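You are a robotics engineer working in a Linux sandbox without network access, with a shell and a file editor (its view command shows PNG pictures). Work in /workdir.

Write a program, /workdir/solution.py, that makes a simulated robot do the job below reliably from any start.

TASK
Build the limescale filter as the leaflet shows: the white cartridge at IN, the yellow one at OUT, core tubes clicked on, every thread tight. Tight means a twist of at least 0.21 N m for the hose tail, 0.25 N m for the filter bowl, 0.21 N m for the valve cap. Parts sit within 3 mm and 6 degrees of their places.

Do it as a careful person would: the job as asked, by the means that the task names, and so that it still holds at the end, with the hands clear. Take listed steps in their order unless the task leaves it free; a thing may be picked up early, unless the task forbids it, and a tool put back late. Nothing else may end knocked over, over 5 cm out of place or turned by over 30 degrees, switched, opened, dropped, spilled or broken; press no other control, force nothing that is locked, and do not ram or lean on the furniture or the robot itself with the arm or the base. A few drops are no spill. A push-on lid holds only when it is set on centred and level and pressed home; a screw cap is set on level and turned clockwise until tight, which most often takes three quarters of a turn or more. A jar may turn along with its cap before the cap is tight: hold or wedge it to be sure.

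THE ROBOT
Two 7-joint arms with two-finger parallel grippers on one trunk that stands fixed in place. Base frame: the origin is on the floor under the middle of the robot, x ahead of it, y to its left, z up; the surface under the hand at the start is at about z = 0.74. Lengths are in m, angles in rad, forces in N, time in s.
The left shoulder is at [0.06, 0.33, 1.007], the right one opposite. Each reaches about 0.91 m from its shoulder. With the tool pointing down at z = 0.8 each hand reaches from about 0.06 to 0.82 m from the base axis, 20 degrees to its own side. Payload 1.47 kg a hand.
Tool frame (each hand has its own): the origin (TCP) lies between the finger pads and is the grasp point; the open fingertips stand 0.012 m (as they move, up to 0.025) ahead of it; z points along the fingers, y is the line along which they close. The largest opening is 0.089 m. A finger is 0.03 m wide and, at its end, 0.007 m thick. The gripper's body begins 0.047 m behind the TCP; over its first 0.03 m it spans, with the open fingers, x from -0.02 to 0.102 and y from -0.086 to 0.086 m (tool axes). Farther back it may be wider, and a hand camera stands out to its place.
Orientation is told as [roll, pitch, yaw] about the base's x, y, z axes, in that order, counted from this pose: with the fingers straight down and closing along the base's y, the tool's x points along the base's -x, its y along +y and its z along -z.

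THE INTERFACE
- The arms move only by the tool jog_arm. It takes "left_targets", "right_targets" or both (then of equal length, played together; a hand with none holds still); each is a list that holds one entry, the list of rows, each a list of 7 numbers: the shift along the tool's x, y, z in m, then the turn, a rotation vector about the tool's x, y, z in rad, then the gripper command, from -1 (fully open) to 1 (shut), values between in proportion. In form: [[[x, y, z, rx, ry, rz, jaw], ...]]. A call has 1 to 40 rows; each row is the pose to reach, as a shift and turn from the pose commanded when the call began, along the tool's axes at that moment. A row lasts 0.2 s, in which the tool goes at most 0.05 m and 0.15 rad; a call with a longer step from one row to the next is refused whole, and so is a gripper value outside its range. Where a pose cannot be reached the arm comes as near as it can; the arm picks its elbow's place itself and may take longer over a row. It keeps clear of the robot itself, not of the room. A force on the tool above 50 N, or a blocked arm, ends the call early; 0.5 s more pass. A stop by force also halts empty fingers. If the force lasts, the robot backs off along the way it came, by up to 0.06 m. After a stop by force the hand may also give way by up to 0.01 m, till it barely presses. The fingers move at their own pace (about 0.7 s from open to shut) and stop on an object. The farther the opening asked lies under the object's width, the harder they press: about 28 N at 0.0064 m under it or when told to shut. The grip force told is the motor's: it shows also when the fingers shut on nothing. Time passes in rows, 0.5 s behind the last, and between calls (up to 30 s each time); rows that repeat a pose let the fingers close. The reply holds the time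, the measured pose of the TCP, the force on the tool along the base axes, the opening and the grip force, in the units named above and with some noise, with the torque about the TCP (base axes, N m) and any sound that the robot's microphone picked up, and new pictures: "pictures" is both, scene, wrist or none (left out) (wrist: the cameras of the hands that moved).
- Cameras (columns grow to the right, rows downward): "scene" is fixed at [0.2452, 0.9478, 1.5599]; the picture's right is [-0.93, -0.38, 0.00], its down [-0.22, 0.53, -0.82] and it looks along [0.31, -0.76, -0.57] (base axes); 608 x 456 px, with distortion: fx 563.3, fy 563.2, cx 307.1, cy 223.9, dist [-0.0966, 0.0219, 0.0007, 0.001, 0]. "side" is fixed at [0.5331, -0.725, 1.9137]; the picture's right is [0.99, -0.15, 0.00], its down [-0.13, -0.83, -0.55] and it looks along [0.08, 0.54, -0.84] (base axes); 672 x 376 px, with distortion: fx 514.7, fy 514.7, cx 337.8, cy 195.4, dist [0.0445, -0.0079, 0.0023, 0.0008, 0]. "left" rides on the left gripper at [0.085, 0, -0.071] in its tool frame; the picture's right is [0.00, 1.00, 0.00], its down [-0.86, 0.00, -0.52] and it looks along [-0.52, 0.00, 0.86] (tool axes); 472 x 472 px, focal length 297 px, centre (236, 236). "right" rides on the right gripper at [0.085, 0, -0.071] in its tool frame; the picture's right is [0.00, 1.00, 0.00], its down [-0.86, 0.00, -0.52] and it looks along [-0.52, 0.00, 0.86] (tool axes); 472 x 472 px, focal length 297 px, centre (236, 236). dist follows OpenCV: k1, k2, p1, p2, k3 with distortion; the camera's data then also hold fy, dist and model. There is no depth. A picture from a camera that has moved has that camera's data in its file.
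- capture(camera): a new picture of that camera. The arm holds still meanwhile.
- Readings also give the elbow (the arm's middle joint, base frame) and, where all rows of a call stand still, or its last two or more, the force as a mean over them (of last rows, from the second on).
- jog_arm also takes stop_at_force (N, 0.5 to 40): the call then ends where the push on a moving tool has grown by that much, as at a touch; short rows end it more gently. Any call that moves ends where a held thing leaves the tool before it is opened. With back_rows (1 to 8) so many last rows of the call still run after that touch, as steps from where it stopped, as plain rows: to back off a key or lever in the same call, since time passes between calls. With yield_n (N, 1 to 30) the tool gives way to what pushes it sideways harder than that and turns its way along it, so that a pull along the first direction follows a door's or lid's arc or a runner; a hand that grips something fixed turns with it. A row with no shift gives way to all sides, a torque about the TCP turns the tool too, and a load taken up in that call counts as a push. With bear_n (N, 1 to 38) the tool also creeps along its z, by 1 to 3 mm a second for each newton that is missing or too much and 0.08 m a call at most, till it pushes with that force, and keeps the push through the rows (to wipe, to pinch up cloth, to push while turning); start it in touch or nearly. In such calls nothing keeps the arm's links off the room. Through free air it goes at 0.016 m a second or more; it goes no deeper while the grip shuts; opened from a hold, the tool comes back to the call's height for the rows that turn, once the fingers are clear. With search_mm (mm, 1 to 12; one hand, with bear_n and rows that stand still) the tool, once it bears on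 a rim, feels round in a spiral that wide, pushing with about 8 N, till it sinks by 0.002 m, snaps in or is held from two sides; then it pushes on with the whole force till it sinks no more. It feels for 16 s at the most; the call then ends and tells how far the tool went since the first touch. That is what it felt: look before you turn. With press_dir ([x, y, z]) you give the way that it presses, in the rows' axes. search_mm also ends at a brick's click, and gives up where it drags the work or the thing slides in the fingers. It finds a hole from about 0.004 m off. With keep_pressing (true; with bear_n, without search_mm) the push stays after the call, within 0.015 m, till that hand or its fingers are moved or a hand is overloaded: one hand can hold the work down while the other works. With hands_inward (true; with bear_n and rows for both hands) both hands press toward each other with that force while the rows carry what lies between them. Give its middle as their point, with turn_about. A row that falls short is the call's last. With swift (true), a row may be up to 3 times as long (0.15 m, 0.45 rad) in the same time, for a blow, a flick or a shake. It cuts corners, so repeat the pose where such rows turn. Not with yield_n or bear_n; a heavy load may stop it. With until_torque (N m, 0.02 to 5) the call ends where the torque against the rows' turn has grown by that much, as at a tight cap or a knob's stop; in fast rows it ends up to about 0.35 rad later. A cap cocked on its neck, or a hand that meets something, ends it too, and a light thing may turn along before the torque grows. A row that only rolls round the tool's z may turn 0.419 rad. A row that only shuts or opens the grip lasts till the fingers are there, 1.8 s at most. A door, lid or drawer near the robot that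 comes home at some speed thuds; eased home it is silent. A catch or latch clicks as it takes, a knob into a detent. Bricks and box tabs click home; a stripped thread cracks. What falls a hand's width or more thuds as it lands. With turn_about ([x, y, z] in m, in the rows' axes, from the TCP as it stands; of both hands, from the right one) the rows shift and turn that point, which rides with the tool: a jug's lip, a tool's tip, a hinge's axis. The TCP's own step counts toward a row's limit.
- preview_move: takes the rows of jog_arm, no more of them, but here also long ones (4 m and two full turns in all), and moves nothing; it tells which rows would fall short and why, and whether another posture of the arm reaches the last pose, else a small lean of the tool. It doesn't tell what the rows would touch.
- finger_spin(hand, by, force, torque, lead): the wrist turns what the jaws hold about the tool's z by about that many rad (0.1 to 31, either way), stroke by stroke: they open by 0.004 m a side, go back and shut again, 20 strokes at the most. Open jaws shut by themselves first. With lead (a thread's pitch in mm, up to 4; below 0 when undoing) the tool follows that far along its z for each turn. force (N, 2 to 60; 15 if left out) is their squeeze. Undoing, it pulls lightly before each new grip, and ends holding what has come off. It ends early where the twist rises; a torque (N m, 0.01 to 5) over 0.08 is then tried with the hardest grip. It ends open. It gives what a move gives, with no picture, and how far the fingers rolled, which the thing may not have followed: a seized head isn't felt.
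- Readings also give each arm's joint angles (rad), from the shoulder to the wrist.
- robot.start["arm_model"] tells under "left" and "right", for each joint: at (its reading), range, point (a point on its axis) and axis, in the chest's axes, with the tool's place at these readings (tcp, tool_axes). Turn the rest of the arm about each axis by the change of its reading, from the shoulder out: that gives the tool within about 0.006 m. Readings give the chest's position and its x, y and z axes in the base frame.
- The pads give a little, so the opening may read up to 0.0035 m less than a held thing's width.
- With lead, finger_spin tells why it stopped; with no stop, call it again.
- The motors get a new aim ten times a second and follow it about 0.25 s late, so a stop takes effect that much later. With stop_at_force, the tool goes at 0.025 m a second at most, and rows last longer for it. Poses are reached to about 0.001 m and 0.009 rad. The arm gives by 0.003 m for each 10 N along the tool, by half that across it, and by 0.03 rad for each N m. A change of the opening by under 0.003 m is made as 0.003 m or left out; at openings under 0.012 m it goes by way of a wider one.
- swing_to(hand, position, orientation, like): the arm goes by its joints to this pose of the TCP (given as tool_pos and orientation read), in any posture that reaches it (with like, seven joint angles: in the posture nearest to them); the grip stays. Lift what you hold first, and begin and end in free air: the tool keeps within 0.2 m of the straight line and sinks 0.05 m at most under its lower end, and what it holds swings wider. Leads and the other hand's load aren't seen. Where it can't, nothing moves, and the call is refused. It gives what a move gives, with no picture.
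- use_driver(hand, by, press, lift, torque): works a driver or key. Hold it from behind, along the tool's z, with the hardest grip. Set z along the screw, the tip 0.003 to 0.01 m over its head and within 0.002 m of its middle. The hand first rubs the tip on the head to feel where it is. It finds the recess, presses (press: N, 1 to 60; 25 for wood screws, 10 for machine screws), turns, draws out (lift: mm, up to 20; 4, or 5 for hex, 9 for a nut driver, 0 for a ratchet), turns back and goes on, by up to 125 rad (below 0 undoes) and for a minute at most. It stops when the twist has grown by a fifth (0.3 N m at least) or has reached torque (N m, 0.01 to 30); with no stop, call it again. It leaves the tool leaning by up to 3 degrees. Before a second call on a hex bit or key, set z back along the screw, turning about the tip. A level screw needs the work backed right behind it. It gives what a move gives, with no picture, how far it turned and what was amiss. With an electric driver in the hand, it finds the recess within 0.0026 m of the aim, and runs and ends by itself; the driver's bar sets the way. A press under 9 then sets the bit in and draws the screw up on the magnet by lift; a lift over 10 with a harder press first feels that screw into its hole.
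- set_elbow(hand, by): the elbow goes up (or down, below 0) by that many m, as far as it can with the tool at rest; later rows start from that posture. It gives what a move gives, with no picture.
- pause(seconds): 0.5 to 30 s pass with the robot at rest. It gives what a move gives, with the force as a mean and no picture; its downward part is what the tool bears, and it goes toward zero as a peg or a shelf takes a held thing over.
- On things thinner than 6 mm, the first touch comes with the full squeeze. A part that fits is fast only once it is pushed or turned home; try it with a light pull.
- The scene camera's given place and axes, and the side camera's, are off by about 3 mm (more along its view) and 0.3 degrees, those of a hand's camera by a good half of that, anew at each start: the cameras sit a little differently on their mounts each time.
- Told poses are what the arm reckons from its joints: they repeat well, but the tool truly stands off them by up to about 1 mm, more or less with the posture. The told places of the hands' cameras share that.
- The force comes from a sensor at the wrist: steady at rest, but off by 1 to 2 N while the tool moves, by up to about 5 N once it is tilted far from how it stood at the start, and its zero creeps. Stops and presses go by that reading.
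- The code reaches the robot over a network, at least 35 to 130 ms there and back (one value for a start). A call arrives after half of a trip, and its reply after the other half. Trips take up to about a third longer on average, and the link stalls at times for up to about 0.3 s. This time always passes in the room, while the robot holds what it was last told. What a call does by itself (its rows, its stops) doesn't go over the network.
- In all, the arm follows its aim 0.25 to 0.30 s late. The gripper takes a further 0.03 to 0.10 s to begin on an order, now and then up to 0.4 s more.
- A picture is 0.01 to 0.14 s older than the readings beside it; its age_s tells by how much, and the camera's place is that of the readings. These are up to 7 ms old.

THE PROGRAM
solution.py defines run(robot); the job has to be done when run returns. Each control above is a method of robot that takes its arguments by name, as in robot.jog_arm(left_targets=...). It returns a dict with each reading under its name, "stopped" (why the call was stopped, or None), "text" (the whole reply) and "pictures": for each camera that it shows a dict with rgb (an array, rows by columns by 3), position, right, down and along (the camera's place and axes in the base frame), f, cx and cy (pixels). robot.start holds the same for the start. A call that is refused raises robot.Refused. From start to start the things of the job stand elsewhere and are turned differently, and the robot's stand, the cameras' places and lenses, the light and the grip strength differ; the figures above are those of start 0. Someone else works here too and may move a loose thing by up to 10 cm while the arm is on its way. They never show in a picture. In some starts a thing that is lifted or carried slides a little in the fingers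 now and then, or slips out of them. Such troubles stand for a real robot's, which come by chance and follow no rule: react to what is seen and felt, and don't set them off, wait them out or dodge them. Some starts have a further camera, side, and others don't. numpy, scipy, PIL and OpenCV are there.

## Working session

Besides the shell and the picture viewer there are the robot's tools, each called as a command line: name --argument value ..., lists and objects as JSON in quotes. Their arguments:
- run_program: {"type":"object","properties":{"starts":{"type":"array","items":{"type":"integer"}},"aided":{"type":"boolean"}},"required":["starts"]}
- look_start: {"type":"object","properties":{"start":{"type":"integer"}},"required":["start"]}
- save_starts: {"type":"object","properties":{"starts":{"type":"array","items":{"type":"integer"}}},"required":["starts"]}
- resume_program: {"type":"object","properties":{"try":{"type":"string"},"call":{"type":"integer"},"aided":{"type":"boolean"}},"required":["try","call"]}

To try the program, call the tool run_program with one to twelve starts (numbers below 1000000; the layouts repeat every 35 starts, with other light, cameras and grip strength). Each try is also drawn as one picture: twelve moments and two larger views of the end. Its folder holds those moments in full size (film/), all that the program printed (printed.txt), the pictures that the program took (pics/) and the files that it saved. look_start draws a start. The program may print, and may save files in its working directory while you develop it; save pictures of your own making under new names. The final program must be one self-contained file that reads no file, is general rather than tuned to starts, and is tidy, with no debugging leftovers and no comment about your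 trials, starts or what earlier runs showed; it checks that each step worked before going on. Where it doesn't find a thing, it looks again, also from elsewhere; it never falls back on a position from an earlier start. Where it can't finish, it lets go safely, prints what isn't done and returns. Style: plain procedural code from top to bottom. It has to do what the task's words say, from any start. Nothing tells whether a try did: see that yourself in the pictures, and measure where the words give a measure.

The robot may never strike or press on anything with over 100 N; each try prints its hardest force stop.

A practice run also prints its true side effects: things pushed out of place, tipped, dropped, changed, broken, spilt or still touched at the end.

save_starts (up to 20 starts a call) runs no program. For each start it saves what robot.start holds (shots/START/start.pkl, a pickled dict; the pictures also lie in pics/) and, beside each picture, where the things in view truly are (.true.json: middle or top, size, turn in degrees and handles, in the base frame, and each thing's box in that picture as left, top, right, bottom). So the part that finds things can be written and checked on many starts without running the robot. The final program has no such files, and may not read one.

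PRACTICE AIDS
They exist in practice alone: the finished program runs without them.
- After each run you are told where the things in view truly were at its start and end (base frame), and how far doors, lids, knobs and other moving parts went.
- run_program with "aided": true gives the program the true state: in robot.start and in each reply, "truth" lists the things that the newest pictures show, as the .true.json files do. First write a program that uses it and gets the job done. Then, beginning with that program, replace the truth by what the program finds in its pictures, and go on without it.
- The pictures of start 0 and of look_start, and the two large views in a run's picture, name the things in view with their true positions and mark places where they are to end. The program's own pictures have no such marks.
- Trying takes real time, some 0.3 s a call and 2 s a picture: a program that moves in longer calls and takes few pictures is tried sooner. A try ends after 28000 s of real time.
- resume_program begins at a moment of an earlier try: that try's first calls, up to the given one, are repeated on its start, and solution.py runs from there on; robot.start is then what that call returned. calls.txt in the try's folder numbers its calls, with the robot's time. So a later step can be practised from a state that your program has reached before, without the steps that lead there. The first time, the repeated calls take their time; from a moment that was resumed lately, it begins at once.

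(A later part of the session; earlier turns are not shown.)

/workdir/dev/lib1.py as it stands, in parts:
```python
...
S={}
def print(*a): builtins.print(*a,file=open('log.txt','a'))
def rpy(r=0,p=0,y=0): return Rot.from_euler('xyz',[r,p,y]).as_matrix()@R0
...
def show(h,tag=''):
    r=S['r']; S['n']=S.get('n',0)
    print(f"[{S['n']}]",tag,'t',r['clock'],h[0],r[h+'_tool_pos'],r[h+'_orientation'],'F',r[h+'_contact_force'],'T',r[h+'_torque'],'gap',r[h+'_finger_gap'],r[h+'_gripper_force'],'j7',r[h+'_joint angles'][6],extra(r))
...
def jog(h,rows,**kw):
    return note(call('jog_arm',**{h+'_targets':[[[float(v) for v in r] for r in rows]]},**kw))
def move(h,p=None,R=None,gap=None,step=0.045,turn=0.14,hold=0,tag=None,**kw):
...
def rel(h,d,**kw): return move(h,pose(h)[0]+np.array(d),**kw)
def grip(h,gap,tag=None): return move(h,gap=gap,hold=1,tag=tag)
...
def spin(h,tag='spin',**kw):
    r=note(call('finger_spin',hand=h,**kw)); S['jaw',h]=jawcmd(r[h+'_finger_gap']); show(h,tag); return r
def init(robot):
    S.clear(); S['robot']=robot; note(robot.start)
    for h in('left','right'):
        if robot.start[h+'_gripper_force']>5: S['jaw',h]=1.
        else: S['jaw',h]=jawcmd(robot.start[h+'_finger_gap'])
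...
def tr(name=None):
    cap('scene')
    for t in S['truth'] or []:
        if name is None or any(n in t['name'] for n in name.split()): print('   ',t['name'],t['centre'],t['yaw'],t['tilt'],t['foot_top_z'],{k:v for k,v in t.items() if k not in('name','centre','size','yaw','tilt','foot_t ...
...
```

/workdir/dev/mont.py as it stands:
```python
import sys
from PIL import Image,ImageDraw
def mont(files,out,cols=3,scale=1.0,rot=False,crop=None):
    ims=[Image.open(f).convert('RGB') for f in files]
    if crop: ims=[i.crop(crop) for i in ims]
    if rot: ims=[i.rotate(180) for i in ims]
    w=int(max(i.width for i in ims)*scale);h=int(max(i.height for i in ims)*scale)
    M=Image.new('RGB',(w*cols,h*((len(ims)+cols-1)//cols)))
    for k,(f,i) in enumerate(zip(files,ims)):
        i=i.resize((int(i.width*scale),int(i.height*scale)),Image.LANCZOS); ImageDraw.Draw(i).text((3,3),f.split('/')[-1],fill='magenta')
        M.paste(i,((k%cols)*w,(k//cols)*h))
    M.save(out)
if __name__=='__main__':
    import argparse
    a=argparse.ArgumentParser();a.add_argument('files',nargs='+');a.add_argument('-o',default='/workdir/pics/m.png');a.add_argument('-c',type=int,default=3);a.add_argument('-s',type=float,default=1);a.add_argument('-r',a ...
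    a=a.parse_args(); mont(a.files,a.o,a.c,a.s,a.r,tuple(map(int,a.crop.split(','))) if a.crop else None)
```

```bash
cd /workdir; cut -c1-420 runs/007_start2/log.txt; ls runs/007_start2/pics | tr '\n' ' '
```

```text
clock: 0.0
left_tool_pos: [0.385, 0.0711, 1.0977]
left_orientation: [0.0, 0.0, 0.0]
left_contact_force: [0.0, 0.0, 0.0]
left_torque: [0.0, 0.0, 0.0]
left_finger_gap: 0.0888
left_gripper_force: 0.1
left_joint angles: [0.585, -0.211, 0.075, 1.89, 0.017, 1.461, -2.484]
left_elbow: [0.0501, 0.3319, 1.304]
right_tool_pos: [0.412, -0.2113, 1.0957]
right_orientation: [0.0, 0.0, -0.002]
right_contact_force: [0.0, 0.0, 0.0]
right_torque: [0.0, 0.0, 0.0]
right_finger_gap: 0.0888
right_gripper_force: 0.0
right_joint angles: [1.386, -0.565, -0.773, 2.009, -0.382, 1.559, -2.44]
right_elbow: [0.0731, -0.4599, 1.2749]
chest position: [0.0, 0.0001, 1.007]
chest axes: [[1.0, -0.0002, 0.0], [0.0002, 1.0, 0.0], [0.0, 0.0, 1.0]]
[4] at strainer t 7.7 l [0.5189, 0.0788, 0.7867] [-0.002, -0.003, 1.201] F [0.0, 0.2, -0.1] T [-0.03, 0.01, -0.01] gap 0.0348 0.1 j7 -1.422 
[5] cap left
[6] grip t 9.1 l [0.5188, 0.0786, 0.7869] [-0.002, -0.003, 1.199] F [-0.1, 0.0, 0.0] T [0.01, -0.01, 0.0] gap 0.016 27.9 j7 -1.422 
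[7] lift t 10.5 l [0.5199, 0.08, 0.9006] [-0.002, -0.003, 1.201] F [0.1, 0.2, -0.1] T [-0.02, 0.02, 0.0] gap 0.016 28.4 j7 -1.431 
[8] cap left
[11] over t 14.1 l [0.6549, 0.0998, 0.8349] [0.001, 0.004, 1.197] F [0.0, 0.1, 0.1] T [-0.01, 0.0, 0.01] gap 0.016 27.8 j7 -1.583 
[12] cap left
[13] down t 16.1 l [0.655, 0.0999, 0.8209] [0.001, 0.004, 1.197] F [-0.1, 0.2, 1.2] T [-0.03, -0.06, 0.01] gap 0.016 28.4 j7 -1.583 stopped in row 6 (left hand): the force on the tool changed by as much as was asked; the commanded pose now lies on the row's line, as far along as the tool got
[14] search t 33.4 l [0.6479, 0.1002, 0.8208] [-0.007, 0.007, 1.241] F [0.0, -0.7, 8.4] T [-0.05, -0.03, 0.0] gap 0.016 27.8 j7 -1.532 the left tool went since the first touch: [-0.0074, 0.0007, -0.0002]
[15] cap left
[16] open t 35.1 l [0.6478, 0.1005, 0.8208] [-0.007, 0.007, 1.241] F [0.0, 0.0, 0.1] T [0.0, 0.0, 0.0] gap 0.0296 0.1 j7 -1.532 
[18] cap left
[19] cap scene
    filter head [0.647, -0.018, 0.772] -89.0 0 [0.747, 0.797] 
    mesh strainer [0.648, 0.101, 0.792] 79.0 0 [0.781, 0.804] 
    mesh strainer [0.407, 0.017, 0.751] 126.0 0 [0.74, 0.763] 
[22] at tail t 40.7 l [0.5401, 0.1222, 0.7796] [0.0, -0.003, 0.6] F [-0.2, -0.3, -0.2] T [0.05, -0.03, 0.0] gap 0.0497 0.1 j7 -2.065 
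[23] cap left
[24] grip t 42.3 l [0.5398, 0.1221, 0.7797] [-0.002, -0.003, 0.6] F [-0.4, -0.5, 0.3] T [0.02, -0.07, 0.0] gap 0.032 27.6 j7 -2.065 
[25] lift t 43.6 l [0.5402, 0.122, 0.8998] [0.0, -0.003, 0.6] F [-0.4, 0.0, -1.1] T [0.01, -0.06, -0.01] gap 0.032 27.6 j7 -2.094 
[26] cap left
[29] over t 47.0 l [0.6572, 0.0996, 0.835] [-0.002, -0.007, 0.6] F [-1.7, 1.6, 8.4] T [0.13, 0.13, -0.01] gap 0.0316 28.0 j7 -2.121 
[30] cap left
[31] down t 48.5 l [0.656, 0.0994, 0.8249] [-0.002, -0.003, 0.6] F [0.4, 0.0, 0.8] T [0.04, -0.06, -0.01] gap 0.0312 27.9 j7 -2.121 stopped in row 3 (left hand): the force on the tool changed by as much as was asked; the commanded pose now lies on the row's line, as far along as the tool got
[32] search t 58.9 l [0.653, 0.102, 0.8207] [0.026, 0.017, 0.569] F [-1.1, 0.4, 0.3] T [0.03, 0.02, 0.0] gap 0.0308 28.3 j7 -2.15 the left tool went since the first touch: [-0.0031, 0.0027, -0.004] | stopped in row 3 (left hand): it sank and bears again, or is held from two sides; the commanded pose is now the measured one
[33] cap left
[34] cap scene
    filter head [0.647, -0.018, 0.772] -89.0 0 [0.747, 0.797] 
    hose tail [0.655, 0.103, 0.814] -100.0 15 [0.785, 0.844] 
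    hose tail [0.495, -0.245, 0.763] -57.0 90 [0.742, 0.784] 
[35] spin t 109.0 l [0.6487, 0.0997, 0.8174] [0.03, -0.005, 1.127] F [-0.3, 0.1, 0.0] T [-0.01, -0.05, 0.0] gap 0.0476 0.1 j7 -1.511 fingers rolled: 12.008 | strokes: 5
[36] cap left
[37] cap scene
    filter head [0.647, -0.017, 0.772] -89.0 0 [0.747, 0.797] 
    hose tail [0.649, 0.101, 0.809] -71.0 0 [0.785, 0.834] 
    hose tail [0.495, -0.245, 0.763] -57.0 90 [0.742, 0.784] 
[38] open t 110.3 l [0.6486, 0.0998, 0.8175] [0.03, -0.005, 1.127] F [-0.3, 0.0, -0.1] T [0.0, -0.04, 0.01] gap 0.0504 0.0 j7 -1.511 
[40] cap left
[43] at gasket t 117.2 l [0.6402, 0.281, 0.7741] [0.007, -0.003, 1.57] F [0.2, 0.1, 0.1] T [0.0, 0.04, -0.01] gap 0.0705 0.0 j7 -1.393 
[44] cap left
[45] grip t 119.5 l [0.64, 0.2809, 0.7762] [0.002, -0.003, 1.572] F [-1.5, 0.1, 1.4] T [0.06, -0.59, 0.09] gap 0.0376 24.8 j7 -1.393 
[46] lift t 121.0 l [0.6406, 0.283, 0.8992] [0.004, -0.002, 1.571] F [0.3, 0.0, 0.5] T [0.01, 0.05, -0.01] gap 0.0 19.9 j7 -1.426 heard: thud, thud | stopped in row 3 (left hand): the held thing left the tool; the commanded pose is now the measured one
[47] cap left
[50] over t 126.4 l [0.6552, 0.034, 0.8215] [0.0, 0.003, 1.571] F [-1.6, 0.4, 2.8] T [-0.03, -0.01, -0.03] gap 0.0 20.4 j7 -1.007 
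[51] cap left
[52] down t 127.6 l [0.6555, 0.034, 0.8215] [0.002, 0.003, 1.571] F [-0.2, 0.5, 1.4] T [-0.05, -0.01, 0.0] gap 0.0 20.6 j7 -1.007 stopped in row 2 (left hand): the force on the tool changed by as much as was asked; the commanded pose now lies on the row's line, as far along as the tool got
[53] cap left
[54] open t 129.4 l [0.6551, 0.0337, 0.8211] [0.002, 0.002, 1.571] F [0.0, 0.1, 0.2] T [-0.01, 0.0, 0.0] gap 0.0699 0.1 j7 -1.005 
[56] cap left
[57] cap scene
    filter head [0.645, -0.017, 0.772] -88.0 0 [0.747, 0.797] 
    bowl gasket [0.62, 0.296, 0.753] -132.0 171 [0.745, 0.762] 
    bowl gasket [0.639, -0.317, 0.757] -90.0 0 [0.755, 0.759] 
[60] at tube t 134.7 l [0.5538, 0.1973, 0.8259] [-0.002, -0.003, 1.201] F [0.0, 0.0, 0.0] T [0.01, 0.0, -0.01] gap 0.0348 0.1 j7 -1.574 
[61] cap left
[62] grip t 136.2 l [0.5538, 0.1969, 0.8259] [-0.002, -0.003, 1.201] F [0.0, -0.1, 0.0] T [0.03, 0.0, 0.0] gap 0.014 27.4 j7 -1.574 
[63] lift t 137.5 l [0.5556, 0.1968, 0.9205] [-0.002, -0.002, 1.201] F [-0.5, 0.0, 0.1] T [0.01, -0.08, 0.01] gap 0.014 27.9 j7 -1.623 
[64] cap left
[67] over t 142.5 l [0.6547, 0.0348, 0.8724] [0.002, -0.002, 1.199] F [0.1, -0.2, 0.2] T [0.05, 0.01, 0.0] gap 0.0137 28.0 j7 -1.36 
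[68] cap left
[69] down t 143.8 l [0.6548, 0.0345, 0.8716] [0.0, -0.002, 1.199] F [0.1, -0.1, 0.6] T [0.02, -0.02, 0.0] gap 0.0137 27.9 j7 -1.358 stopped in row 3 (left hand): the force on the tool changed by as much as was asked; the commanded pose now lies on the row's line, as far along as the tool got
[70] search t 151.0 l [0.6599, 0.0345, 0.8593] [0.012, -0.005, 1.201] F [-0.7, 0.3, 2.1] T [0.06, 0.05, -0.01] gap 0.0137 27.9 j7 -1.361 the left tool went since the first touch: [0.0048, 0.0001, -0.0121] | stopped in row 3 (left hand): it sank and bears again, or is held from two sides; the commanded pose is now the measured one
[71] cap left
[72] open t 152.4 l [0.6599, 0.0344, 0.8593] [0.012, -0.005, 1.201] F [0.0, -0.1, 0.1] T [0.03, 0.01, 0.0] gap 0.0345 0.0 j7 -1.361 
[74] cap left
[75] cap scene
    filter head [0.645, -0.017, 0.772] -88.0 0 [0.747, 0.797] 
    core tube [0.657, 0.031, 0.818] -88.0 0 [0.781, 0.856] 
    core tube [0.554, -0.233, 0.784] -89.0 0 [0.747, 0.822] 
000_left.json 000_left.png 000_right.json 000_right.png 000_scene.json 000_scene.png 000_side.json 000_side.png 006_left.json 006_left.png 010_left.json 010_left.png 014_left.json 014_left.png 019_left.json 019_left.png 022_left.json 022_left.png 023_scene.json 023_scene.png 027_left.json 027_left.png 031_left.json 031_left.png 035_left.json 035_left.png 040_left.json 040_left.png 041_scene.json 041_scene.png 044_left.json 044_left.png 045_scene.json 045_scene.png 048_left.json 048_left.png 053_left.json 053_left.png 056_left.json 056_left.png 061_left.json 061_left.png 063_left.json 063_left.png 067_left.json 067_left.png 068_scene.json 068_scene.png 072_left.json 072_left.png 075_left.json 075_left.png 080_left.json 080_left.png 084_left.json 084_left.png 087_left.json 087_left.png 088_scene.json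 088_scene.png 
```

View /workdir/runs/007_start2/film.png

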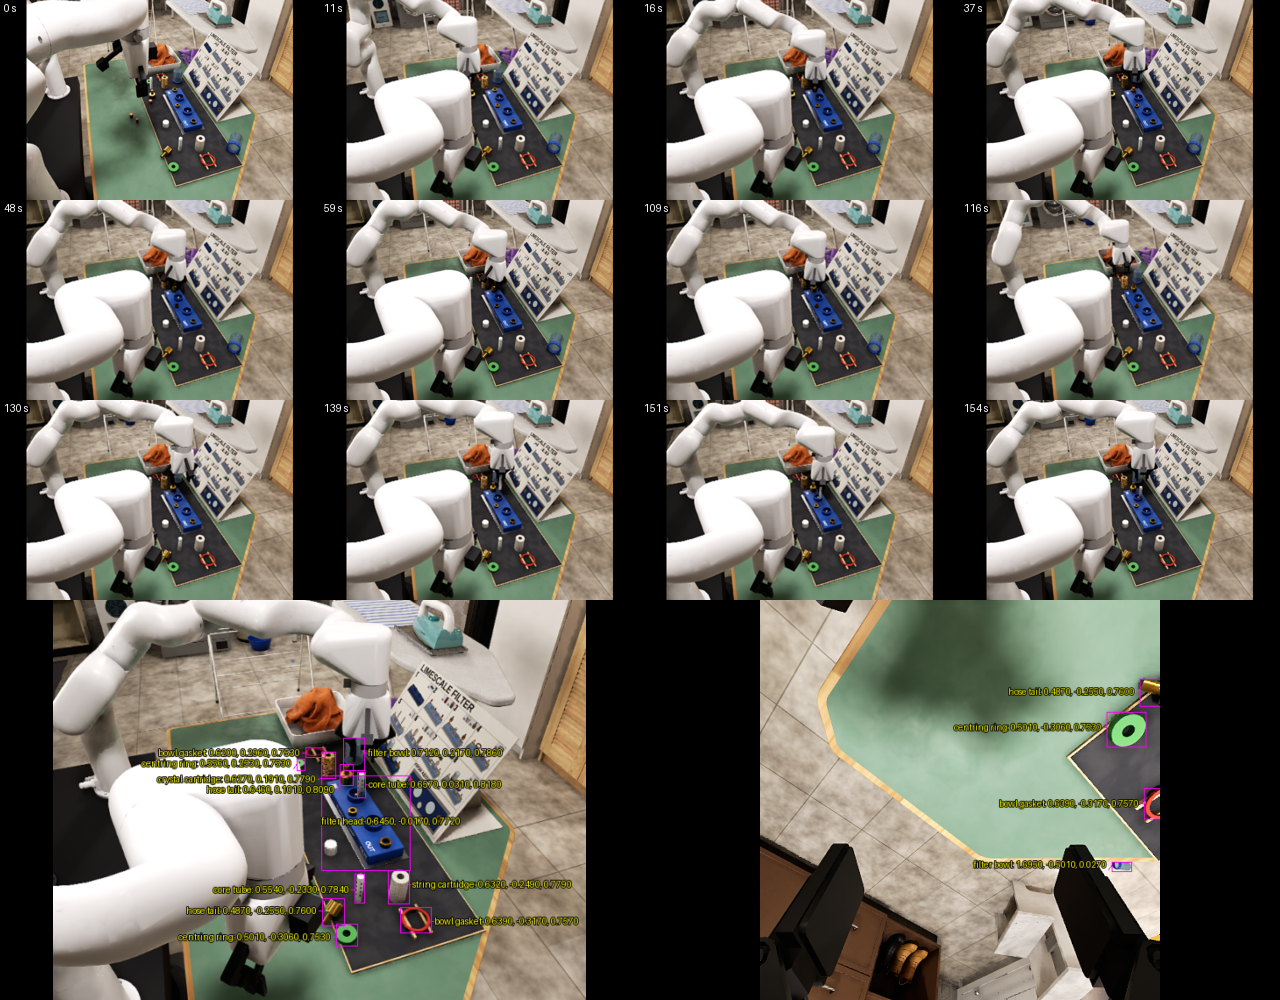

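```bash
cd /workdir; d=runs/007_start2/pics; python3 dev/mont.py -r -c 4 -s 0.8 $d/{006,010,014,019,022,031,035,040,044,048,053,056}_left.png; python3 dev/mont.py -o pics/m2.png -c 2 -s 1.2 $d/{000,023,045,068}_scene.png --crop 150,100,550,420
```

```text
(no output)
```

View /workdir/pics/m.png

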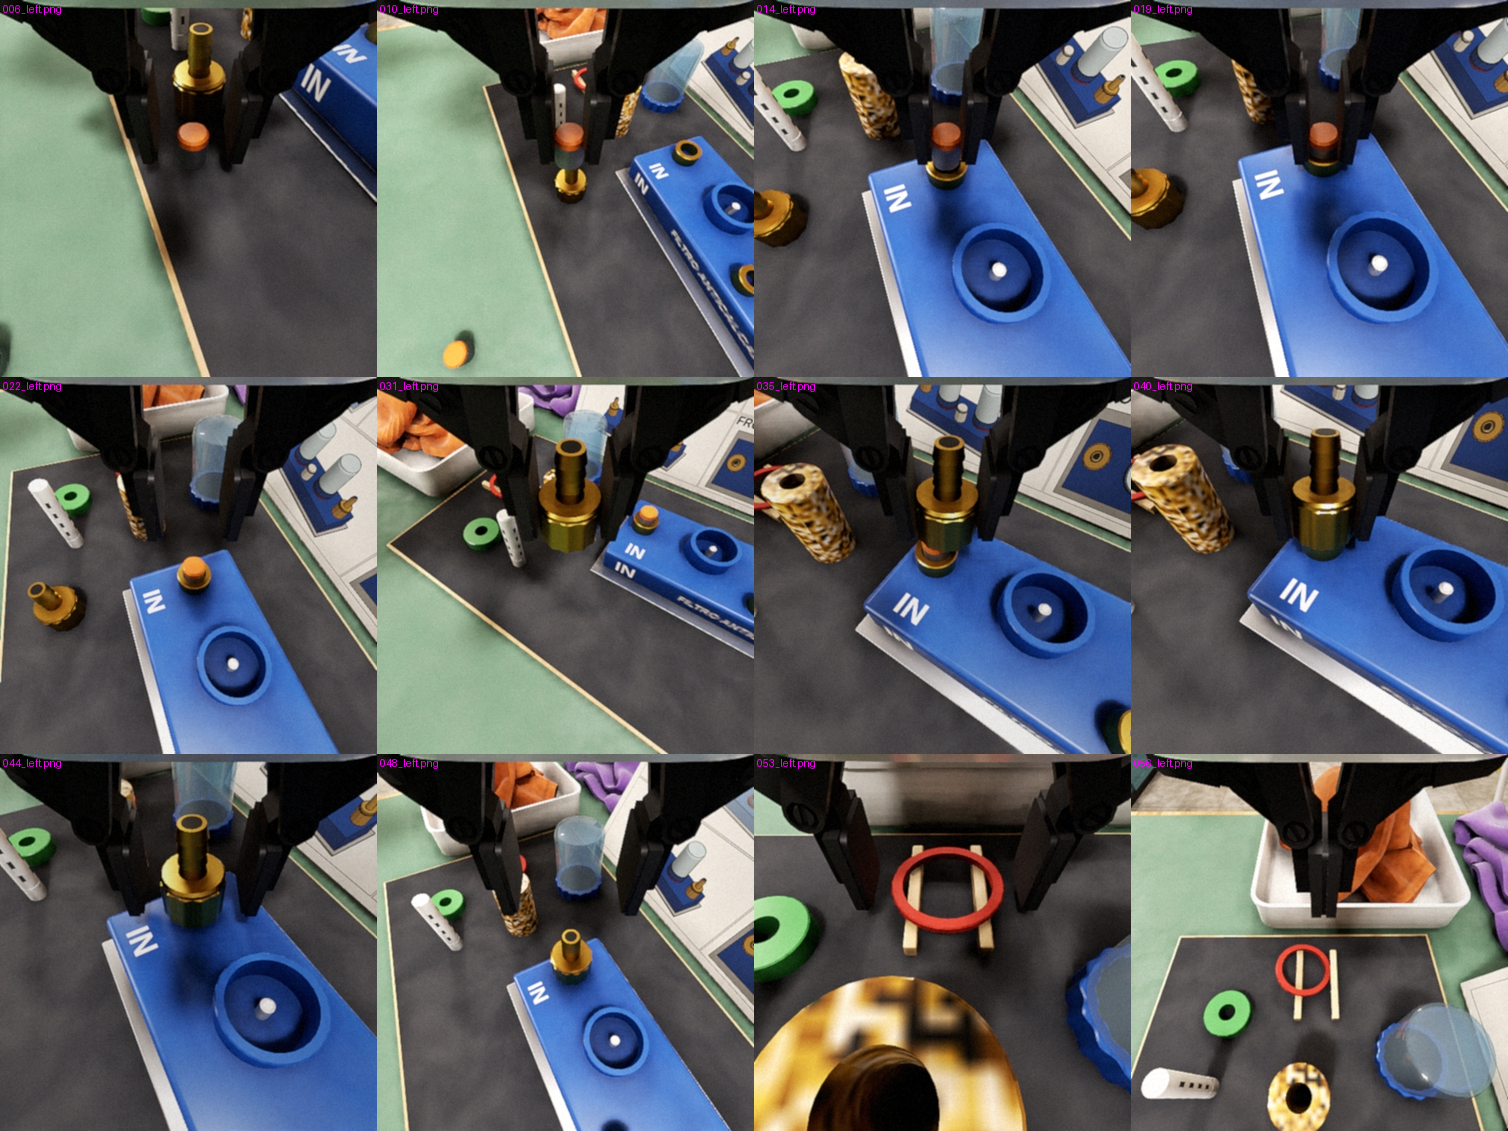

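View /workdir/pics/m2.png

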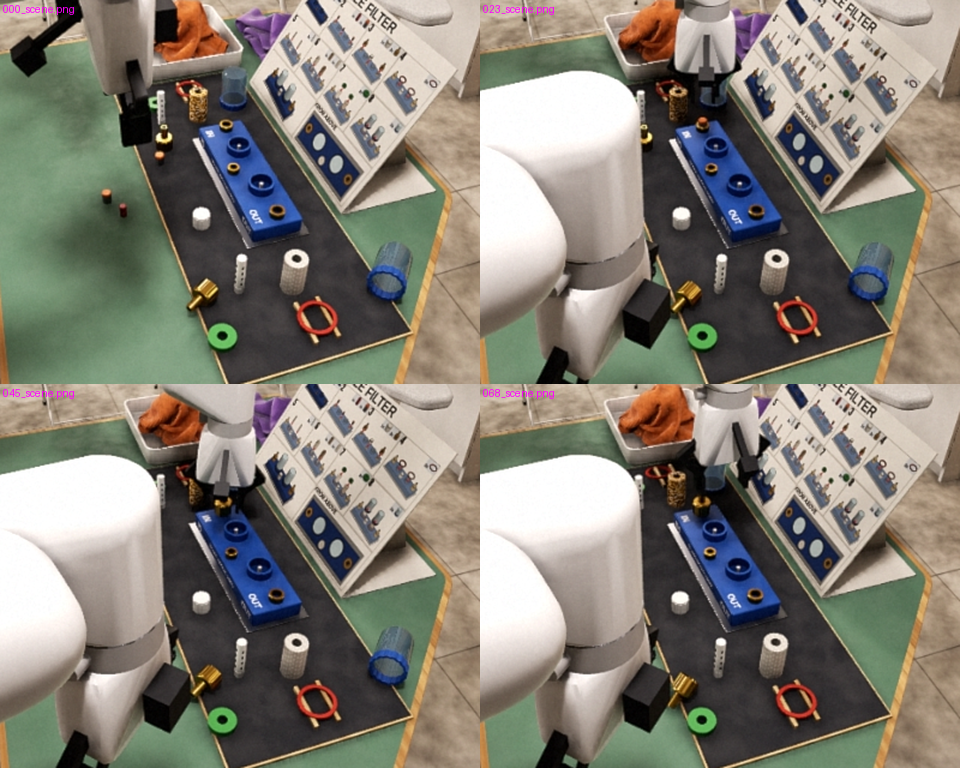

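```bash
cd /workdir; sed -n 30,38p runs/007_start2/calls.txt | cut -c1-200; cat > dev/e1.py <<'E'
from lib1 import *
def run(robot):
    init(robot); h='left'; show(h,'start')
    spin(h,by=6,force=15,torque=0.27,lead=1.5); tr('tail head')
    grip(h,0,'grip')
    move(h,R=rpy(0,0,1.127),tag='level')
    rel(h,[0,0,0.004],step=0.002,stop_at_force=4,tag='pull'); tr('tail head')
    rel(h,[0,0,-0.01],step=0.002,stop_at_force=4,tag='push'); tr('tail head')
    for k in range(2):
        grip(h,0.042)
        y=S['r']['left_orientation'][2]
        n=int((2.8-S['r']['left_joint angles'][6])/0.4)
        jog(h,[[0,0,0,0,0,-0.4*i,S['jaw',h]] for i in range(1,n+1)]); show(h,'back')
        grip(h,0,'grip')
        for q in range(4):
            jog(h,[[0,0,0,0,0,0.2*i,1] for i in range(1,8)],bear_n=5,until_torque=0.27); show(h,'roll'); tr('tail head')
            if S['r']['stopped']: return
E
```

```text
30 47.2 s capture
31 48.5 s jog_arm
32 58.9 s jog_arm
33 59.0 s capture
34 59.2 s capture
35 109.0 s finger_spin
36 109.1 s capture
37 109.2 s capture
38 110.3 s jog_arm
```

resume_program --try "runs/007_start2" --call 35 --aided true

```text
start 2: the program ran to its end; ended at 156 s after 19 calls; force stops 0; side effects: scale tail0 is still touched; picture: runs/008_start2/film.png
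truly, at the start (base frame, m): filter head middle [0.651, -0.018, 0.772], turned -90.0 degrees; mesh strainer middle [0.519, 0.079, 0.758], turned 77.0 degrees; bowl gasket middle [0.64, 0.282, 0.757], turned -90.0 degrees; string cartridge middle [0.633, -0.25, 0.779], turned 141.0 degrees; centring ring middle [0.558, 0.254, 0.753], turned 170.0 degrees; mesh strainer middle [0.407, 0.017, 0.751], turned 126.0 degrees; bowl gasket middle [0.64, -0.318, 0.757], turned -90.0 degrees; crystal cartridge middle [0.63, 0.192, 0.779], turned -90.0 degrees; centring ring middle [0.502, -0.306, 0.753], turned 153.0 degrees; bypass valve middle [0.427, -0.025, 0.752], turned -127.0 degrees; hose tail middle [0.54, 0.122, 0.771], turned -90.0 degrees; core tube middle [0.555, 0.197, 0.784], turned -90.0 degrees; filter bowl middle [0.715, 0.217, 0.786], turned -90.0 degrees; hose tail middle [0.491, -0.24, 0.763], turned -145.0 degrees; core tube middle [0.555, -0.233, 0.784], turned -90.0 degrees; filter bowl middle [0.778, -0.284, 0.771], turned 45.0 degrees
truly, at the end (base frame, m): filter head middle [0.647, -0.017, 0.772], turned -89.0 degrees; mesh strainer middle [0.649, 0.1, 0.792], turned 77.0 degrees; bowl gasket middle [0.64, 0.282, 0.757], turned -90.0 degrees; string cartridge middle [0.633, -0.25, 0.779], turned 141.0 degrees; centring ring middle [0.558, 0.254, 0.753], turned 170.0 degrees; mesh strainer middle [0.407, 0.017, 0.751], turned 126.0 degrees; bowl gasket middle [0.64, -0.318, 0.757], turned -90.0 degrees; crystal cartridge middle [0.63, 0.192, 0.779], turned -90.0 degrees; centring ring middle [0.502, -0.306, 0.753], turned 153.0 degrees; bypass valve middle [0.427, -0.025, 0.752], turned -127.0 degrees; hose tail middle [0.649, 0.101, 0.806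], turned 33.0 degrees; core tube middle [0.555, 0.197, 0.784], turned -90.0 degrees; filter bowl middle [0.715, 0.217, 0.786], turned -90.0 degrees; hose tail middle [0.495, -0.245, 0.763], turned -57.0 degrees; core tube middle [0.555, -0.233, 0.784], turned -90.0 degrees; filter bowl middle [0.78, -0.286, 0.771], turned 10.0 degrees
```

```bash
cd /workdir; cut -c1-400 runs/008_start2/log.txt | grep -v '0.495, -0.245'; ls runs/008_start2
```

```text
[0] start t 109.0 l [0.6486, 0.0997, 0.8174] [0.03, -0.005, 1.128] F [-0.3, 0.1, 0.0] T [-0.01, -0.05, 0.0] gap 0.0476 0.1 j7 -1.511 fingers rolled: 12.008 | strokes: 5
[1] spin t 136.8 l [0.648, 0.0999, 0.8163] [0.032, -0.023, 1.412] F [-0.1, 0.1, 0.0] T [-0.01, -0.01, 0.0] gap 0.0476 0.0 j7 -1.223 fingers rolled: 6.004 | strokes: 3
[2] cap scene
    filter head [0.647, -0.017, 0.772] -89.0 0 [0.747, 0.797] 
    hose tail [0.649, 0.101, 0.808] -55.0 0 [0.783, 0.832] 
[3] grip t 138.2 l [0.6485, 0.0998, 0.8166] [0.03, -0.023, 1.414] F [-0.4, 0.4, 0.2] T [-0.02, -0.09, 0.0] gap 0.0312 27.6 j7 -1.223 
[4] level t 139.4 l [0.6481, 0.1003, 0.8166] [0.014, 0.002, 1.129] F [-1.9, 1.1, 0.6] T [0.11, 0.14, -0.01] gap 0.0312 28.3 j7 -1.491 
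[5] pull t 140.9 l [0.6481, 0.1003, 0.8166] [0.014, 0.002, 1.129] F [-1.0, 0.6, -0.1] T [-0.04, 0.04, -0.01] gap 0.0312 27.5 j7 -1.491 stopped in row 3 (left hand): the force on the tool changed by as much as was asked; the commanded pose now lies on the row's line, as far along as the tool got
[6] cap scene
    filter head [0.647, -0.017, 0.772] -89.0 0 [0.747, 0.797] 
    hose tail [0.648, 0.101, 0.808] -71.0 0 [0.783, 0.832] 
[7] push t 142.2 l [0.6482, 0.1003, 0.8166] [0.014, 0.002, 1.129] F [-1.2, 0.7, 0.6] T [0.03, 0.12, 0.03] gap 0.0312 27.9 j7 -1.491 stopped in row 3 (left hand): the force on the tool changed by as much as was asked; the commanded pose now lies on the row's line, as far along as the tool got
[8] cap scene
    filter head [0.647, -0.017, 0.772] -89.0 0 [0.747, 0.797] 
    hose tail [0.648, 0.101, 0.808] -71.0 0 [0.783, 0.832] 
[10] back t 146.4 l [0.6487, 0.0999, 0.8163] [-0.004, -0.006, -1.159] F [0.0, -0.3, -0.3] T [0.05, 0.01, 0.01] gap 0.0416 0.0 j7 2.164 
[11] grip t 147.6 l [0.6487, 0.1003, 0.817] [-0.005, -0.005, -1.156] F [-1.5, 0.4, 0.5] T [-0.05, 0.03, 0.02] gap 0.032 27.8 j7 2.168 
[12] roll t 149.7 l [0.6478, 0.1, 0.8168] [-0.003, -0.003, -2.554] F [-5.9, 1.8, 5.6] T [0.04, 0.03, 0.03] gap 0.032 28.4 j7 0.899 
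[13] cap scene
    filter head [0.647, -0.017, 0.772] -89.0 0 [0.747, 0.797] 
    hose tail [0.648, 0.101, 0.807] -151.0 0 [0.783, 0.832] 
[14] roll t 151.8 l [0.6481, 0.1015, 0.8161] [0.002, -0.007, 2.33] F [-4.7, 2.0, 4.0] T [0.23, -0.08, 0.02] gap 0.032 28.8 j7 -0.379 
[15] cap scene
    filter head [0.647, -0.017, 0.772] -89.0 0 [0.747, 0.797] 
    hose tail [0.648, 0.101, 0.807] 129.0 0 [0.782, 0.831] 
[16] roll t 154.0 l [0.6491, 0.1014, 0.8157] [0.004, 0.005, 0.93] F [-2.6, 2.9, 5.0] T [0.22, 0.04, 0.01] gap 0.032 27.3 j7 -1.662 
[17] cap scene
    filter head [0.647, -0.017, 0.772] -89.0 0 [0.747, 0.797] 
    hose tail [0.648, 0.101, 0.806] 48.0 0 [0.782, 0.831] 
[18] roll t 155.5 l [0.6497, 0.1012, 0.815] [0.002, 0.005, 0.431] F [0.8, -0.3, 0.0] T [0.1, 0.01, -0.04] gap 0.0316 27.6 j7 -2.117 stopped in row 4 (left hand): the torque grew by the amount asked; the commanded pose is now the measured one
[19] cap scene
    filter head [0.647, -0.017, 0.772] -89.0 0 [0.747, 0.797] 
    hose tail [0.649, 0.101, 0.806] 33.0 0 [0.782, 0.831] 
calls.txt
film
film.png
log.txt
pics
printed.txt
solution.py
```

```bash
cd /workdir; cat runs/008_start2/calls.txt | tail -22 | tr '\n' ';'; cat > dev/e1.py <<'E'
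from lib1 import *
def run(robot):
    init(robot); h='left'; show(h,'start')
    jog(h,[[0,0,0,0,0,-0.1*i,1] for i in range(1,11)]+[[0,0,0,0,0,-1,1]]*3); show(h,'undo')
    for q in range(30):
        jog(h,[[0,0,0,0,0,0.1 if q<6 else 0.04,1]]*4); show(h,'roll')
        if q%5==4: tr('tail head')
        if S['r']['stopped'] or S['r']['left_joint angles'][6]<-3: return
E
```

```text
33 59.0 s capture;34 59.2 s capture;35 109.0 s finger_spin;36 136.8 s finger_spin;37 136.9 s capture;38 138.2 s jog_arm;39 139.4 s jog_arm;40 140.9 s jog_arm;41 141.0 s capture;42 142.2 s jog_arm;43 142.4 s capture;44 143.6 s jog_arm;45 146.4 s jog_arm;46 147.6 s jog_arm;47 149.7 s jog_arm;48 149.8 s capture;49 151.8 s jog_arm;50 151.9 s capture;51 154.0 s jog_arm;52 154.1 s capture;53 155.5 s jog_arm;54 155.7 s capture;
```

resume_program --try "runs/008_start2" --call 54 --aided true

```text
start 2: the program ran to its end; ended at 203 s after 37 calls; force stops 0; side effects: scale tail0 is still touched; picture: runs/009_start2/film.png
truly, at the start (base frame, m): filter head middle [0.651, -0.018, 0.772], turned -90.0 degrees; mesh strainer middle [0.519, 0.079, 0.758], turned 77.0 degrees; bowl gasket middle [0.64, 0.282, 0.757], turned -90.0 degrees; string cartridge middle [0.633, -0.25, 0.779], turned 141.0 degrees; centring ring middle [0.558, 0.254, 0.753], turned 170.0 degrees; mesh strainer middle [0.407, 0.017, 0.751], turned 126.0 degrees; bowl gasket middle [0.64, -0.318, 0.757], turned -90.0 degrees; crystal cartridge middle [0.63, 0.192, 0.779], turned -90.0 degrees; centring ring middle [0.502, -0.306, 0.753], turned 153.0 degrees; bypass valve middle [0.427, -0.025, 0.752], turned -127.0 degrees; hose tail middle [0.54, 0.122, 0.771], turned -90.0 degrees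; core tube middle [0.555, 0.197, 0.784], turned -90.0 degrees; filter bowl middle [0.715, 0.217, 0.786], turned -90.0 degrees; hose tail middle [0.491, -0.24, 0.763], turned -145.0 degrees; core tube middle [0.555, -0.233, 0.784], turned -90.0 degrees; filter bowl middle [0.778, -0.284, 0.771], turned 45.0 degrees
truly, at the end (base frame, m): filter head middle [0.647, -0.017, 0.772], turned -89.0 degrees; bowl gasket middle [0.64, 0.282, 0.757], turned -90.0 degrees; string cartridge middle [0.633, -0.25, 0.779], turned 141.0 degrees; centring ring middle [0.558, 0.254, 0.753], turned 170.0 degrees; mesh strainer middle [0.407, 0.017, 0.751], turned 126.0 degrees; bowl gasket middle [0.64, -0.318, 0.757], turned -90.0 degrees; crystal cartridge middle [0.63, 0.192, 0.779], turned -90.0 degrees; centring ring middle [0.502, -0.306, 0.753], turned 153.0 degrees; bypass valve middle [0.427, -0.025, 0.752], turned -127.0 degrees; hose tail middle [0.649, 0.101, 0.806], turned 16.0 degrees; core tube middle [0.555, 0.197, 0.784], turned -90.0 degrees; filter bowl middle [0.715, 0.217, 0.786], turned -90.0 degrees; hose tail middle [0.495, -0.245, 0.763], turned -57.0 degrees; core tube middle [0.555, -0.233, 0.784], turned -90.0 degrees; filter bowl middle [0.78, -0.286, 0.771], turned 10.0 degrees; valve cap middle [0.544, -0.088, 0.76], turned 95.0 degrees
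```

```bash
cd /workdir; cut -c1-250 runs/009_start2/log.txt | grep -v '0.495, -0.245' | grep -v 'cap scene'
```

```text
[0] start t 155.7 l [0.6496, 0.1011, 0.815] [0.002, 0.005, 0.431] F [0.0, -0.3, 0.0] T [0.05, 0.02, -0.01] gap 0.0316 27.9 j7 -2.117 taken
[1] undo t 158.9 l [0.6488, 0.1018, 0.8151] [0.002, 0.004, 1.428] F [-3.1, 1.2, 0.9] T [0.02, -0.07, -0.04] gap 0.0316 27.9 j7 -1.204 
[2] roll t 160.4 l [0.649, 0.1017, 0.8151] [0.002, 0.001, 1.335] F [-2.8, 1.0, 0.8] T [-0.02, -0.03, 0.02] gap 0.0316 27.6 j7 -1.29 
[3] roll t 161.8 l [0.6491, 0.1017, 0.8151] [0.002, 0.002, 1.234] F [-2.9, 1.1, 0.7] T [0.0, -0.05, 0.0] gap 0.0316 28.3 j7 -1.382 
[4] roll t 163.3 l [0.6493, 0.1016, 0.8151] [0.001, 0.002, 1.133] F [-2.7, 0.9, 0.5] T [0.04, -0.04, 0.0] gap 0.0316 27.9 j7 -1.475 
[5] roll t 164.8 l [0.6496, 0.1016, 0.815] [0.002, 0.002, 1.035] F [0.3, -0.7, 0.1] T [0.09, 0.02, -0.02] gap 0.0316 28.0 j7 -1.564 
[6] roll t 166.2 l [0.6497, 0.1015, 0.815] [0.002, 0.002, 0.93] F [-0.5, 0.3, 0.6] T [0.09, -0.01, -0.01] gap 0.0316 28.3 j7 -1.658 
    filter head [0.647, -0.017, 0.772] -89.0 0 [0.747, 0.797] 
    hose tail [0.649, 0.101, 0.806] 62.0 0 [0.782, 0.831] 
[8] roll t 167.8 l [0.6497, 0.1014, 0.815] [0.002, 0.002, 0.834] F [0.1, -0.7, 0.0] T [0.1, -0.01, -0.01] gap 0.0316 27.3 j7 -1.747 
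[9] roll t 169.3 l [0.6498, 0.1014, 0.815] [0.002, 0.002, 0.794] F [-0.1, -0.6, 0.0] T [0.08, -0.05, -0.01] gap 0.0316 28.0 j7 -1.782 
[10] roll t 170.7 l [0.6498, 0.1013, 0.815] [0.004, 0.002, 0.747] F [0.2, -0.3, -0.1] T [0.08, 0.02, -0.01] gap 0.0316 28.2 j7 -1.826 
[11] roll t 172.2 l [0.6498, 0.1013, 0.815] [0.003, 0.002, 0.712] F [0.0, -0.1, -0.1] T [0.02, -0.03, 0.0] gap 0.0316 27.8 j7 -1.857 
[12] roll t 173.6 l [0.6499, 0.1014, 0.8149] [0.0, 0.007, 0.67] F [0.1, 0.0, 0.0] T [-0.01, 0.05, -0.01] gap 0.0316 28.0 j7 -1.899 
    filter head [0.647, -0.017, 0.772] -89.0 0 [0.747, 0.797] 
    hose tail [0.649, 0.101, 0.806] 47.0 0 [0.782, 0.831] 
[14] roll t 175.2 l [0.6499, 0.1013, 0.8149] [0.002, 0.005, 0.633] F [-0.3, 0.0, -0.2] T [0.02, -0.06, -0.01] gap 0.0316 28.2 j7 -1.934 
[15] roll t 176.6 l [0.6499, 0.1013, 0.8149] [0.002, 0.005, 0.593] F [-0.3, 0.1, 0.2] T [0.05, 0.02, 0.02] gap 0.0316 27.8 j7 -1.97 
[16] roll t 178.1 l [0.65, 0.1012, 0.8149] [0.002, 0.005, 0.553] F [-0.1, -0.3, 0.1] T [0.03, -0.01, 0.02] gap 0.0316 28.5 j7 -2.007 
[17] roll t 179.5 l [0.65, 0.1012, 0.8149] [0.002, 0.005, 0.51] F [-0.5, -0.1, 0.3] T [0.1, -0.02, -0.03] gap 0.0316 28.3 j7 -2.047 
[18] roll t 180.9 l [0.65, 0.1012, 0.8149] [0.002, 0.005, 0.47] F [-0.3, -0.4, 0.2] T [0.11, -0.06, -0.02] gap 0.0316 27.8 j7 -2.084 
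    filter head [0.647, -0.017, 0.772] -89.0 0 [0.747, 0.797] 
    hose tail [0.649, 0.101, 0.806] 35.0 0 [0.782, 0.831] 
[20] roll t 182.5 l [0.65, 0.1011, 0.8149] [0.002, 0.005, 0.429] F [0.1, -0.1, -0.3] T [-0.04, -0.03, 0.04] gap 0.0316 27.7 j7 -2.119 
[21] roll t 184.0 l [0.65, 0.1011, 0.8149] [0.002, 0.005, 0.396] F [0.2, -0.3, -0.3] T [0.06, -0.02, 0.01] gap 0.0316 27.7 j7 -2.15 
[22] roll t 185.4 l [0.6498, 0.101, 0.8151] [0.002, 0.005, 0.354] F [0.3, -0.5, 0.2] T [0.06, 0.04, 0.02] gap 0.0316 28.1 j7 -2.189 
[23] roll t 186.9 l [0.65, 0.1011, 0.815] [0.0, 0.005, 0.314] F [-0.5, 0.0, 0.6] T [0.1, 0.01, 0.07] gap 0.0312 27.3 j7 -2.225 
[24] roll t 188.3 l [0.6501, 0.1011, 0.8151] [0.0, 0.003, 0.273] F [0.3, -0.2, -0.1] T [-0.09, -0.05, 0.05] gap 0.0312 28.0 j7 -2.264 
    filter head [0.647, -0.017, 0.772] -89.0 0 [0.747, 0.797] 
    hose tail [0.649, 0.101, 0.806] 28.0 0 [0.782, 0.831] 
[26] roll t 189.9 l [0.65, 0.101, 0.815] [0.0, 0.003, 0.236] F [-1.1, 0.7, 1.2] T [0.09, 0.04, 0.11] gap 0.0312 27.9 j7 -2.297 
[27] roll t 191.4 l [0.65, 0.1009, 0.815] [0.0, 0.002, 0.195] F [-1.5, 1.1, 1.4] T [0.02, 0.08, 0.19] gap 0.0312 27.9 j7 -2.33 
[28] roll t 192.8 l [0.6501, 0.1009, 0.815] [0.0, 0.002, 0.159] F [-0.5, 0.8, -0.1] T [-0.33, -0.11, 0.1] gap 0.0312 27.5 j7 -2.365 
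[29] roll t 194.2 l [0.6502, 0.1009, 0.815] [0.0, 0.0, 0.115] F [1.6, -1.8, -0.2] T [0.14, -0.12, 0.08] gap 0.0308 27.3 j7 -2.403 
[30] roll t 195.7 l [0.6501, 0.1009, 0.815] [-0.004, 0.005, 0.077] F [-0.8, 0.0, 1.2] T [0.29, 0.04, 0.31] gap 0.0308 28.3 j7 -2.443 
    filter head [0.647, -0.017, 0.772] -89.0 0 [0.747, 0.797] 
    hose tail [0.649, 0.101, 0.806] 20.0 0 [0.782, 0.831] 
[32] roll t 197.3 l [0.6501, 0.1008, 0.815] [-0.002, 0.005, 0.039] F [-0.6, 0.4, 0.2] T [-0.09, -0.08, 0.42] gap 0.0312 27.9 j7 -2.478 
[33] roll t 198.7 l [0.6497, 0.1008, 0.815] [-0.002, 0.003, 0.0] F [2.6, -1.6, -0.3] T [-0.1, -0.02, 0.38] gap 0.0312 27.2 j7 -2.513 
[34] roll t 200.2 l [0.6498, 0.1008, 0.815] [-0.002, 0.003, -0.04] F [0.2, -1.0, 0.2] T [-0.11, 0.08, 0.38] gap 0.0312 28.1 j7 -2.55 
[35] roll t 201.6 l [0.6501, 0.1008, 0.815] [-0.004, 0.003, -0.077] F [0.3, -2.7, 0.2] T [0.11, -0.09, 0.25] gap 0.0316 27.7 j7 -2.585 
[36] roll t 203.1 l [0.6498, 0.1007, 0.815] [-0.003, 0.003, -0.117] F [-1.0, -0.8, 0.1] T [0.11, -0.07, 0.29] gap 0.0316 27.8 j7 -2.62 
    filter head [0.647, -0.017, 0.772] -89.0 0 [0.747, 0.797] 
    hose tail [0.649, 0.101, 0.806] 16.0 0 [0.782, 0.831] 
```

```bash
cd /workdir
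cat > dev/e1.py <<'E'
from lib1 import *
def run(robot):
    init(robot); h='left'; show(h,'start')
    jog(h,[[0,0,0,0,0,-0.1*i,1] for i in range(1,11)]+[[0,0,0,0,0,-1,1]]*3); show(h,'undo'); tr('tail head')
    spin(h,by=3,force=15,torque=0.3,lead=1.8); tr('tail head'); print(S['r']['text'])
    spin(h,by=3,force=15,torque=0.3,lead=1.8); tr('tail head')
    spin(h,by=3,force=28,torque=0.6,lead=1.8); tr('tail head')
    spin(h,by=3,force=60,torque=2,lead=1.8); tr('tail head')
E
```

```text
(no output)
```

resume_program --try "runs/008_start2" --call 54 --aided true

```text
start 2: the program ran to its end; ended at 230 s after 10 calls; force stops 0; side effects: none; picture: runs/010_start2/film.png
truly, at the start (base frame, m): filter head middle [0.651, -0.018, 0.772], turned -90.0 degrees; mesh strainer middle [0.519, 0.079, 0.758], turned 77.0 degrees; bowl gasket middle [0.64, 0.282, 0.757], turned -90.0 degrees; string cartridge middle [0.633, -0.25, 0.779], turned 141.0 degrees; centring ring middle [0.558, 0.254, 0.753], turned 170.0 degrees; mesh strainer middle [0.407, 0.017, 0.751], turned 126.0 degrees; bowl gasket middle [0.64, -0.318, 0.757], turned -90.0 degrees; crystal cartridge middle [0.63, 0.192, 0.779], turned -90.0 degrees; centring ring middle [0.502, -0.306, 0.753], turned 153.0 degrees; bypass valve middle [0.427, -0.025, 0.752], turned -127.0 degrees; hose tail middle [0.54, 0.122, 0.771], turned -90.0 degrees; core tube middle [0.555, 0.197, 0.784], turned -90.0 degrees; filter bowl middle [0.715, 0.217, 0.786], turned -90.0 degrees; hose tail middle [0.491, -0.24, 0.763], turned -145.0 degrees; core tube middle [0.555, -0.233, 0.784], turned -90.0 degrees; filter bowl middle [0.778, -0.284, 0.771], turned 45.0 degrees
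truly, at the end (base frame, m): filter head middle [0.647, -0.017, 0.772], turned -89.0 degrees; bowl gasket middle [0.64, 0.282, 0.757], turned -90.0 degrees; string cartridge middle [0.633, -0.25, 0.779], turned 141.0 degrees; centring ring middle [0.558, 0.254, 0.753], turned 170.0 degrees; mesh strainer middle [0.407, 0.017, 0.751], turned 126.0 degrees; bowl gasket middle [0.64, -0.318, 0.757], turned -90.0 degrees; crystal cartridge middle [0.63, 0.192, 0.779], turned -90.0 degrees; centring ring middle [0.502, -0.306, 0.753], turned 153.0 degrees; bypass valve middle [0.427, -0.025, 0.752], turned -127.0 degrees; hose tail middle [0.649, 0.101, 0.806], turned 14.0 degrees; core tube middle [0.555, 0.197, 0.784], turned -90.0 degrees; filter bowl middle [0.715, 0.217, 0.786], turned -90.0 degrees; hose tail middle [0.495, -0.245, 0.763], turned -57.0 degrees; core tube middle [0.555, -0.233, 0.784], turned -90.0 degrees; filter bowl middle [0.78, -0.286, 0.771], turned 9.0 degrees; valve cap middle [0.544, -0.088, 0.76], turned 95.0 degrees
```

```bash
cd /workdir; cut -c1-450 runs/010_start2/log.txt | grep -v '0.495, -0.245' | grep -v 'cap scene'
```

```text
[0] start t 155.7 l [0.6496, 0.1011, 0.815] [0.002, 0.005, 0.431] F [0.0, -0.3, 0.0] T [0.05, 0.02, -0.01] gap 0.0316 27.9 j7 -2.117 taken
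[1] undo t 158.9 l [0.6488, 0.1018, 0.8151] [0.002, 0.004, 1.431] F [-3.0, 1.3, 0.6] T [-0.02, -0.04, -0.02] gap 0.0316 27.9 j7 -1.203 
    filter head [0.647, -0.017, 0.772] -89.0 0 [0.747, 0.797] 
    hose tail [0.649, 0.101, 0.807] 90.0 0 [0.782, 0.831] 
[3] spin t 173.2 l [0.6488, 0.1006, 0.8148] [0.0, 0.007, 0.035] F [-0.2, -0.2, 0.1] T [0.05, -0.02, 0.01] gap 0.0476 0.1 j7 -2.478 fingers rolled: 1.1 | strokes: 3 | stopped: the twist at the wrist rose to the torque asked for
    filter head [0.647, -0.017, 0.772] -89.0 0 [0.747, 0.797] 
    hose tail [0.649, 0.101, 0.806] 17.0 0 [0.782, 0.831] 
clock: 173.2
left_tool_pos: [0.6488, 0.1006, 0.8148]
left_orientation: [0.0, 0.007, 0.035]
left_contact_force: [-0.2, -0.2, 0.1]
left_mean force: [-0.06, -0.17, -0.07]
left_torque: [0.05, -0.02, 0.01]
left_finger_gap: 0.0476
left_gripper_force: 0.1
left_joint angles: [-0.038, 0.801, 0.565, 1.445, -0.461, 1.035, -2.478]
left_elbow: [0.3019, 0.3111, 1.1789]
right_tool_pos: [0.351, -0.4496, 1.0]
right_orientation: [0.002, 0.002, -0.798]
right_contact_force: [0.6, 0.3, 0.3]
right_mean force: [0.57, 0.24, 0.31]
right_torque: [-0.06, 0.07, -0.01]
right_finger_gap: 0.0888
right_gripper_force: 0.0
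right_joint angles: [0.778, -0.956, -0.834, 2.403, -0.649, 1.513, -2.087]
right_elbow: [-0.0689, -0.511, 1.2049]
chest position: [0.0, 0.0001, 1.007]
chest axes: [[1.0, 0.0, 0.0], [0.0, 1.0, 0.0], [0.0, 0.0, 1.0]]
fingers rolled: 1.1
strokes: 3
stopped: the twist at the wrist rose to the torque asked for
[5] spin t 192.7 l [0.6496, 0.0998, 0.8146] [0.004, -0.002, 2.128] F [-0.1, -0.2, 0.0] T [0.04, -0.02, 0.01] gap 0.0472 0.0 j7 -0.56 fingers rolled: 0.0 | strokes: 2 | stopped: the twist at the wrist rose to the torque asked for
    filter head [0.647, -0.017, 0.772] -89.0 0 [0.747, 0.797] 
    hose tail [0.649, 0.101, 0.806] 17.0 0 [0.782, 0.831] 
[7] spin t 211.6 l [0.6488, 0.1005, 0.8146] [0.004, 0.005, 1.217] F [-0.3, 0.0, 0.2] T [0.01, -0.04, 0.0] gap 0.0472 0.1 j7 -1.396 fingers rolled: 3.002 | strokes: 3
    filter head [0.647, -0.017, 0.772] -89.0 0 [0.747, 0.797] 
    hose tail [0.649, 0.101, 0.806] 15.0 0 [0.782, 0.831] 
[9] spin t 229.8 l [0.6484, 0.1009, 0.8145] [0.0, 0.0, 0.321] F [0.0, -0.2, 0.2] T [0.04, 0.0, -0.01] gap 0.048 0.0 j7 -2.211 fingers rolled: 3.002 | strokes: 3
    filter head [0.647, -0.017, 0.772] -89.0 0 [0.747, 0.797] 
    hose tail [0.649, 0.101, 0.806] 14.0 0 [0.782, 0.831] 
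```

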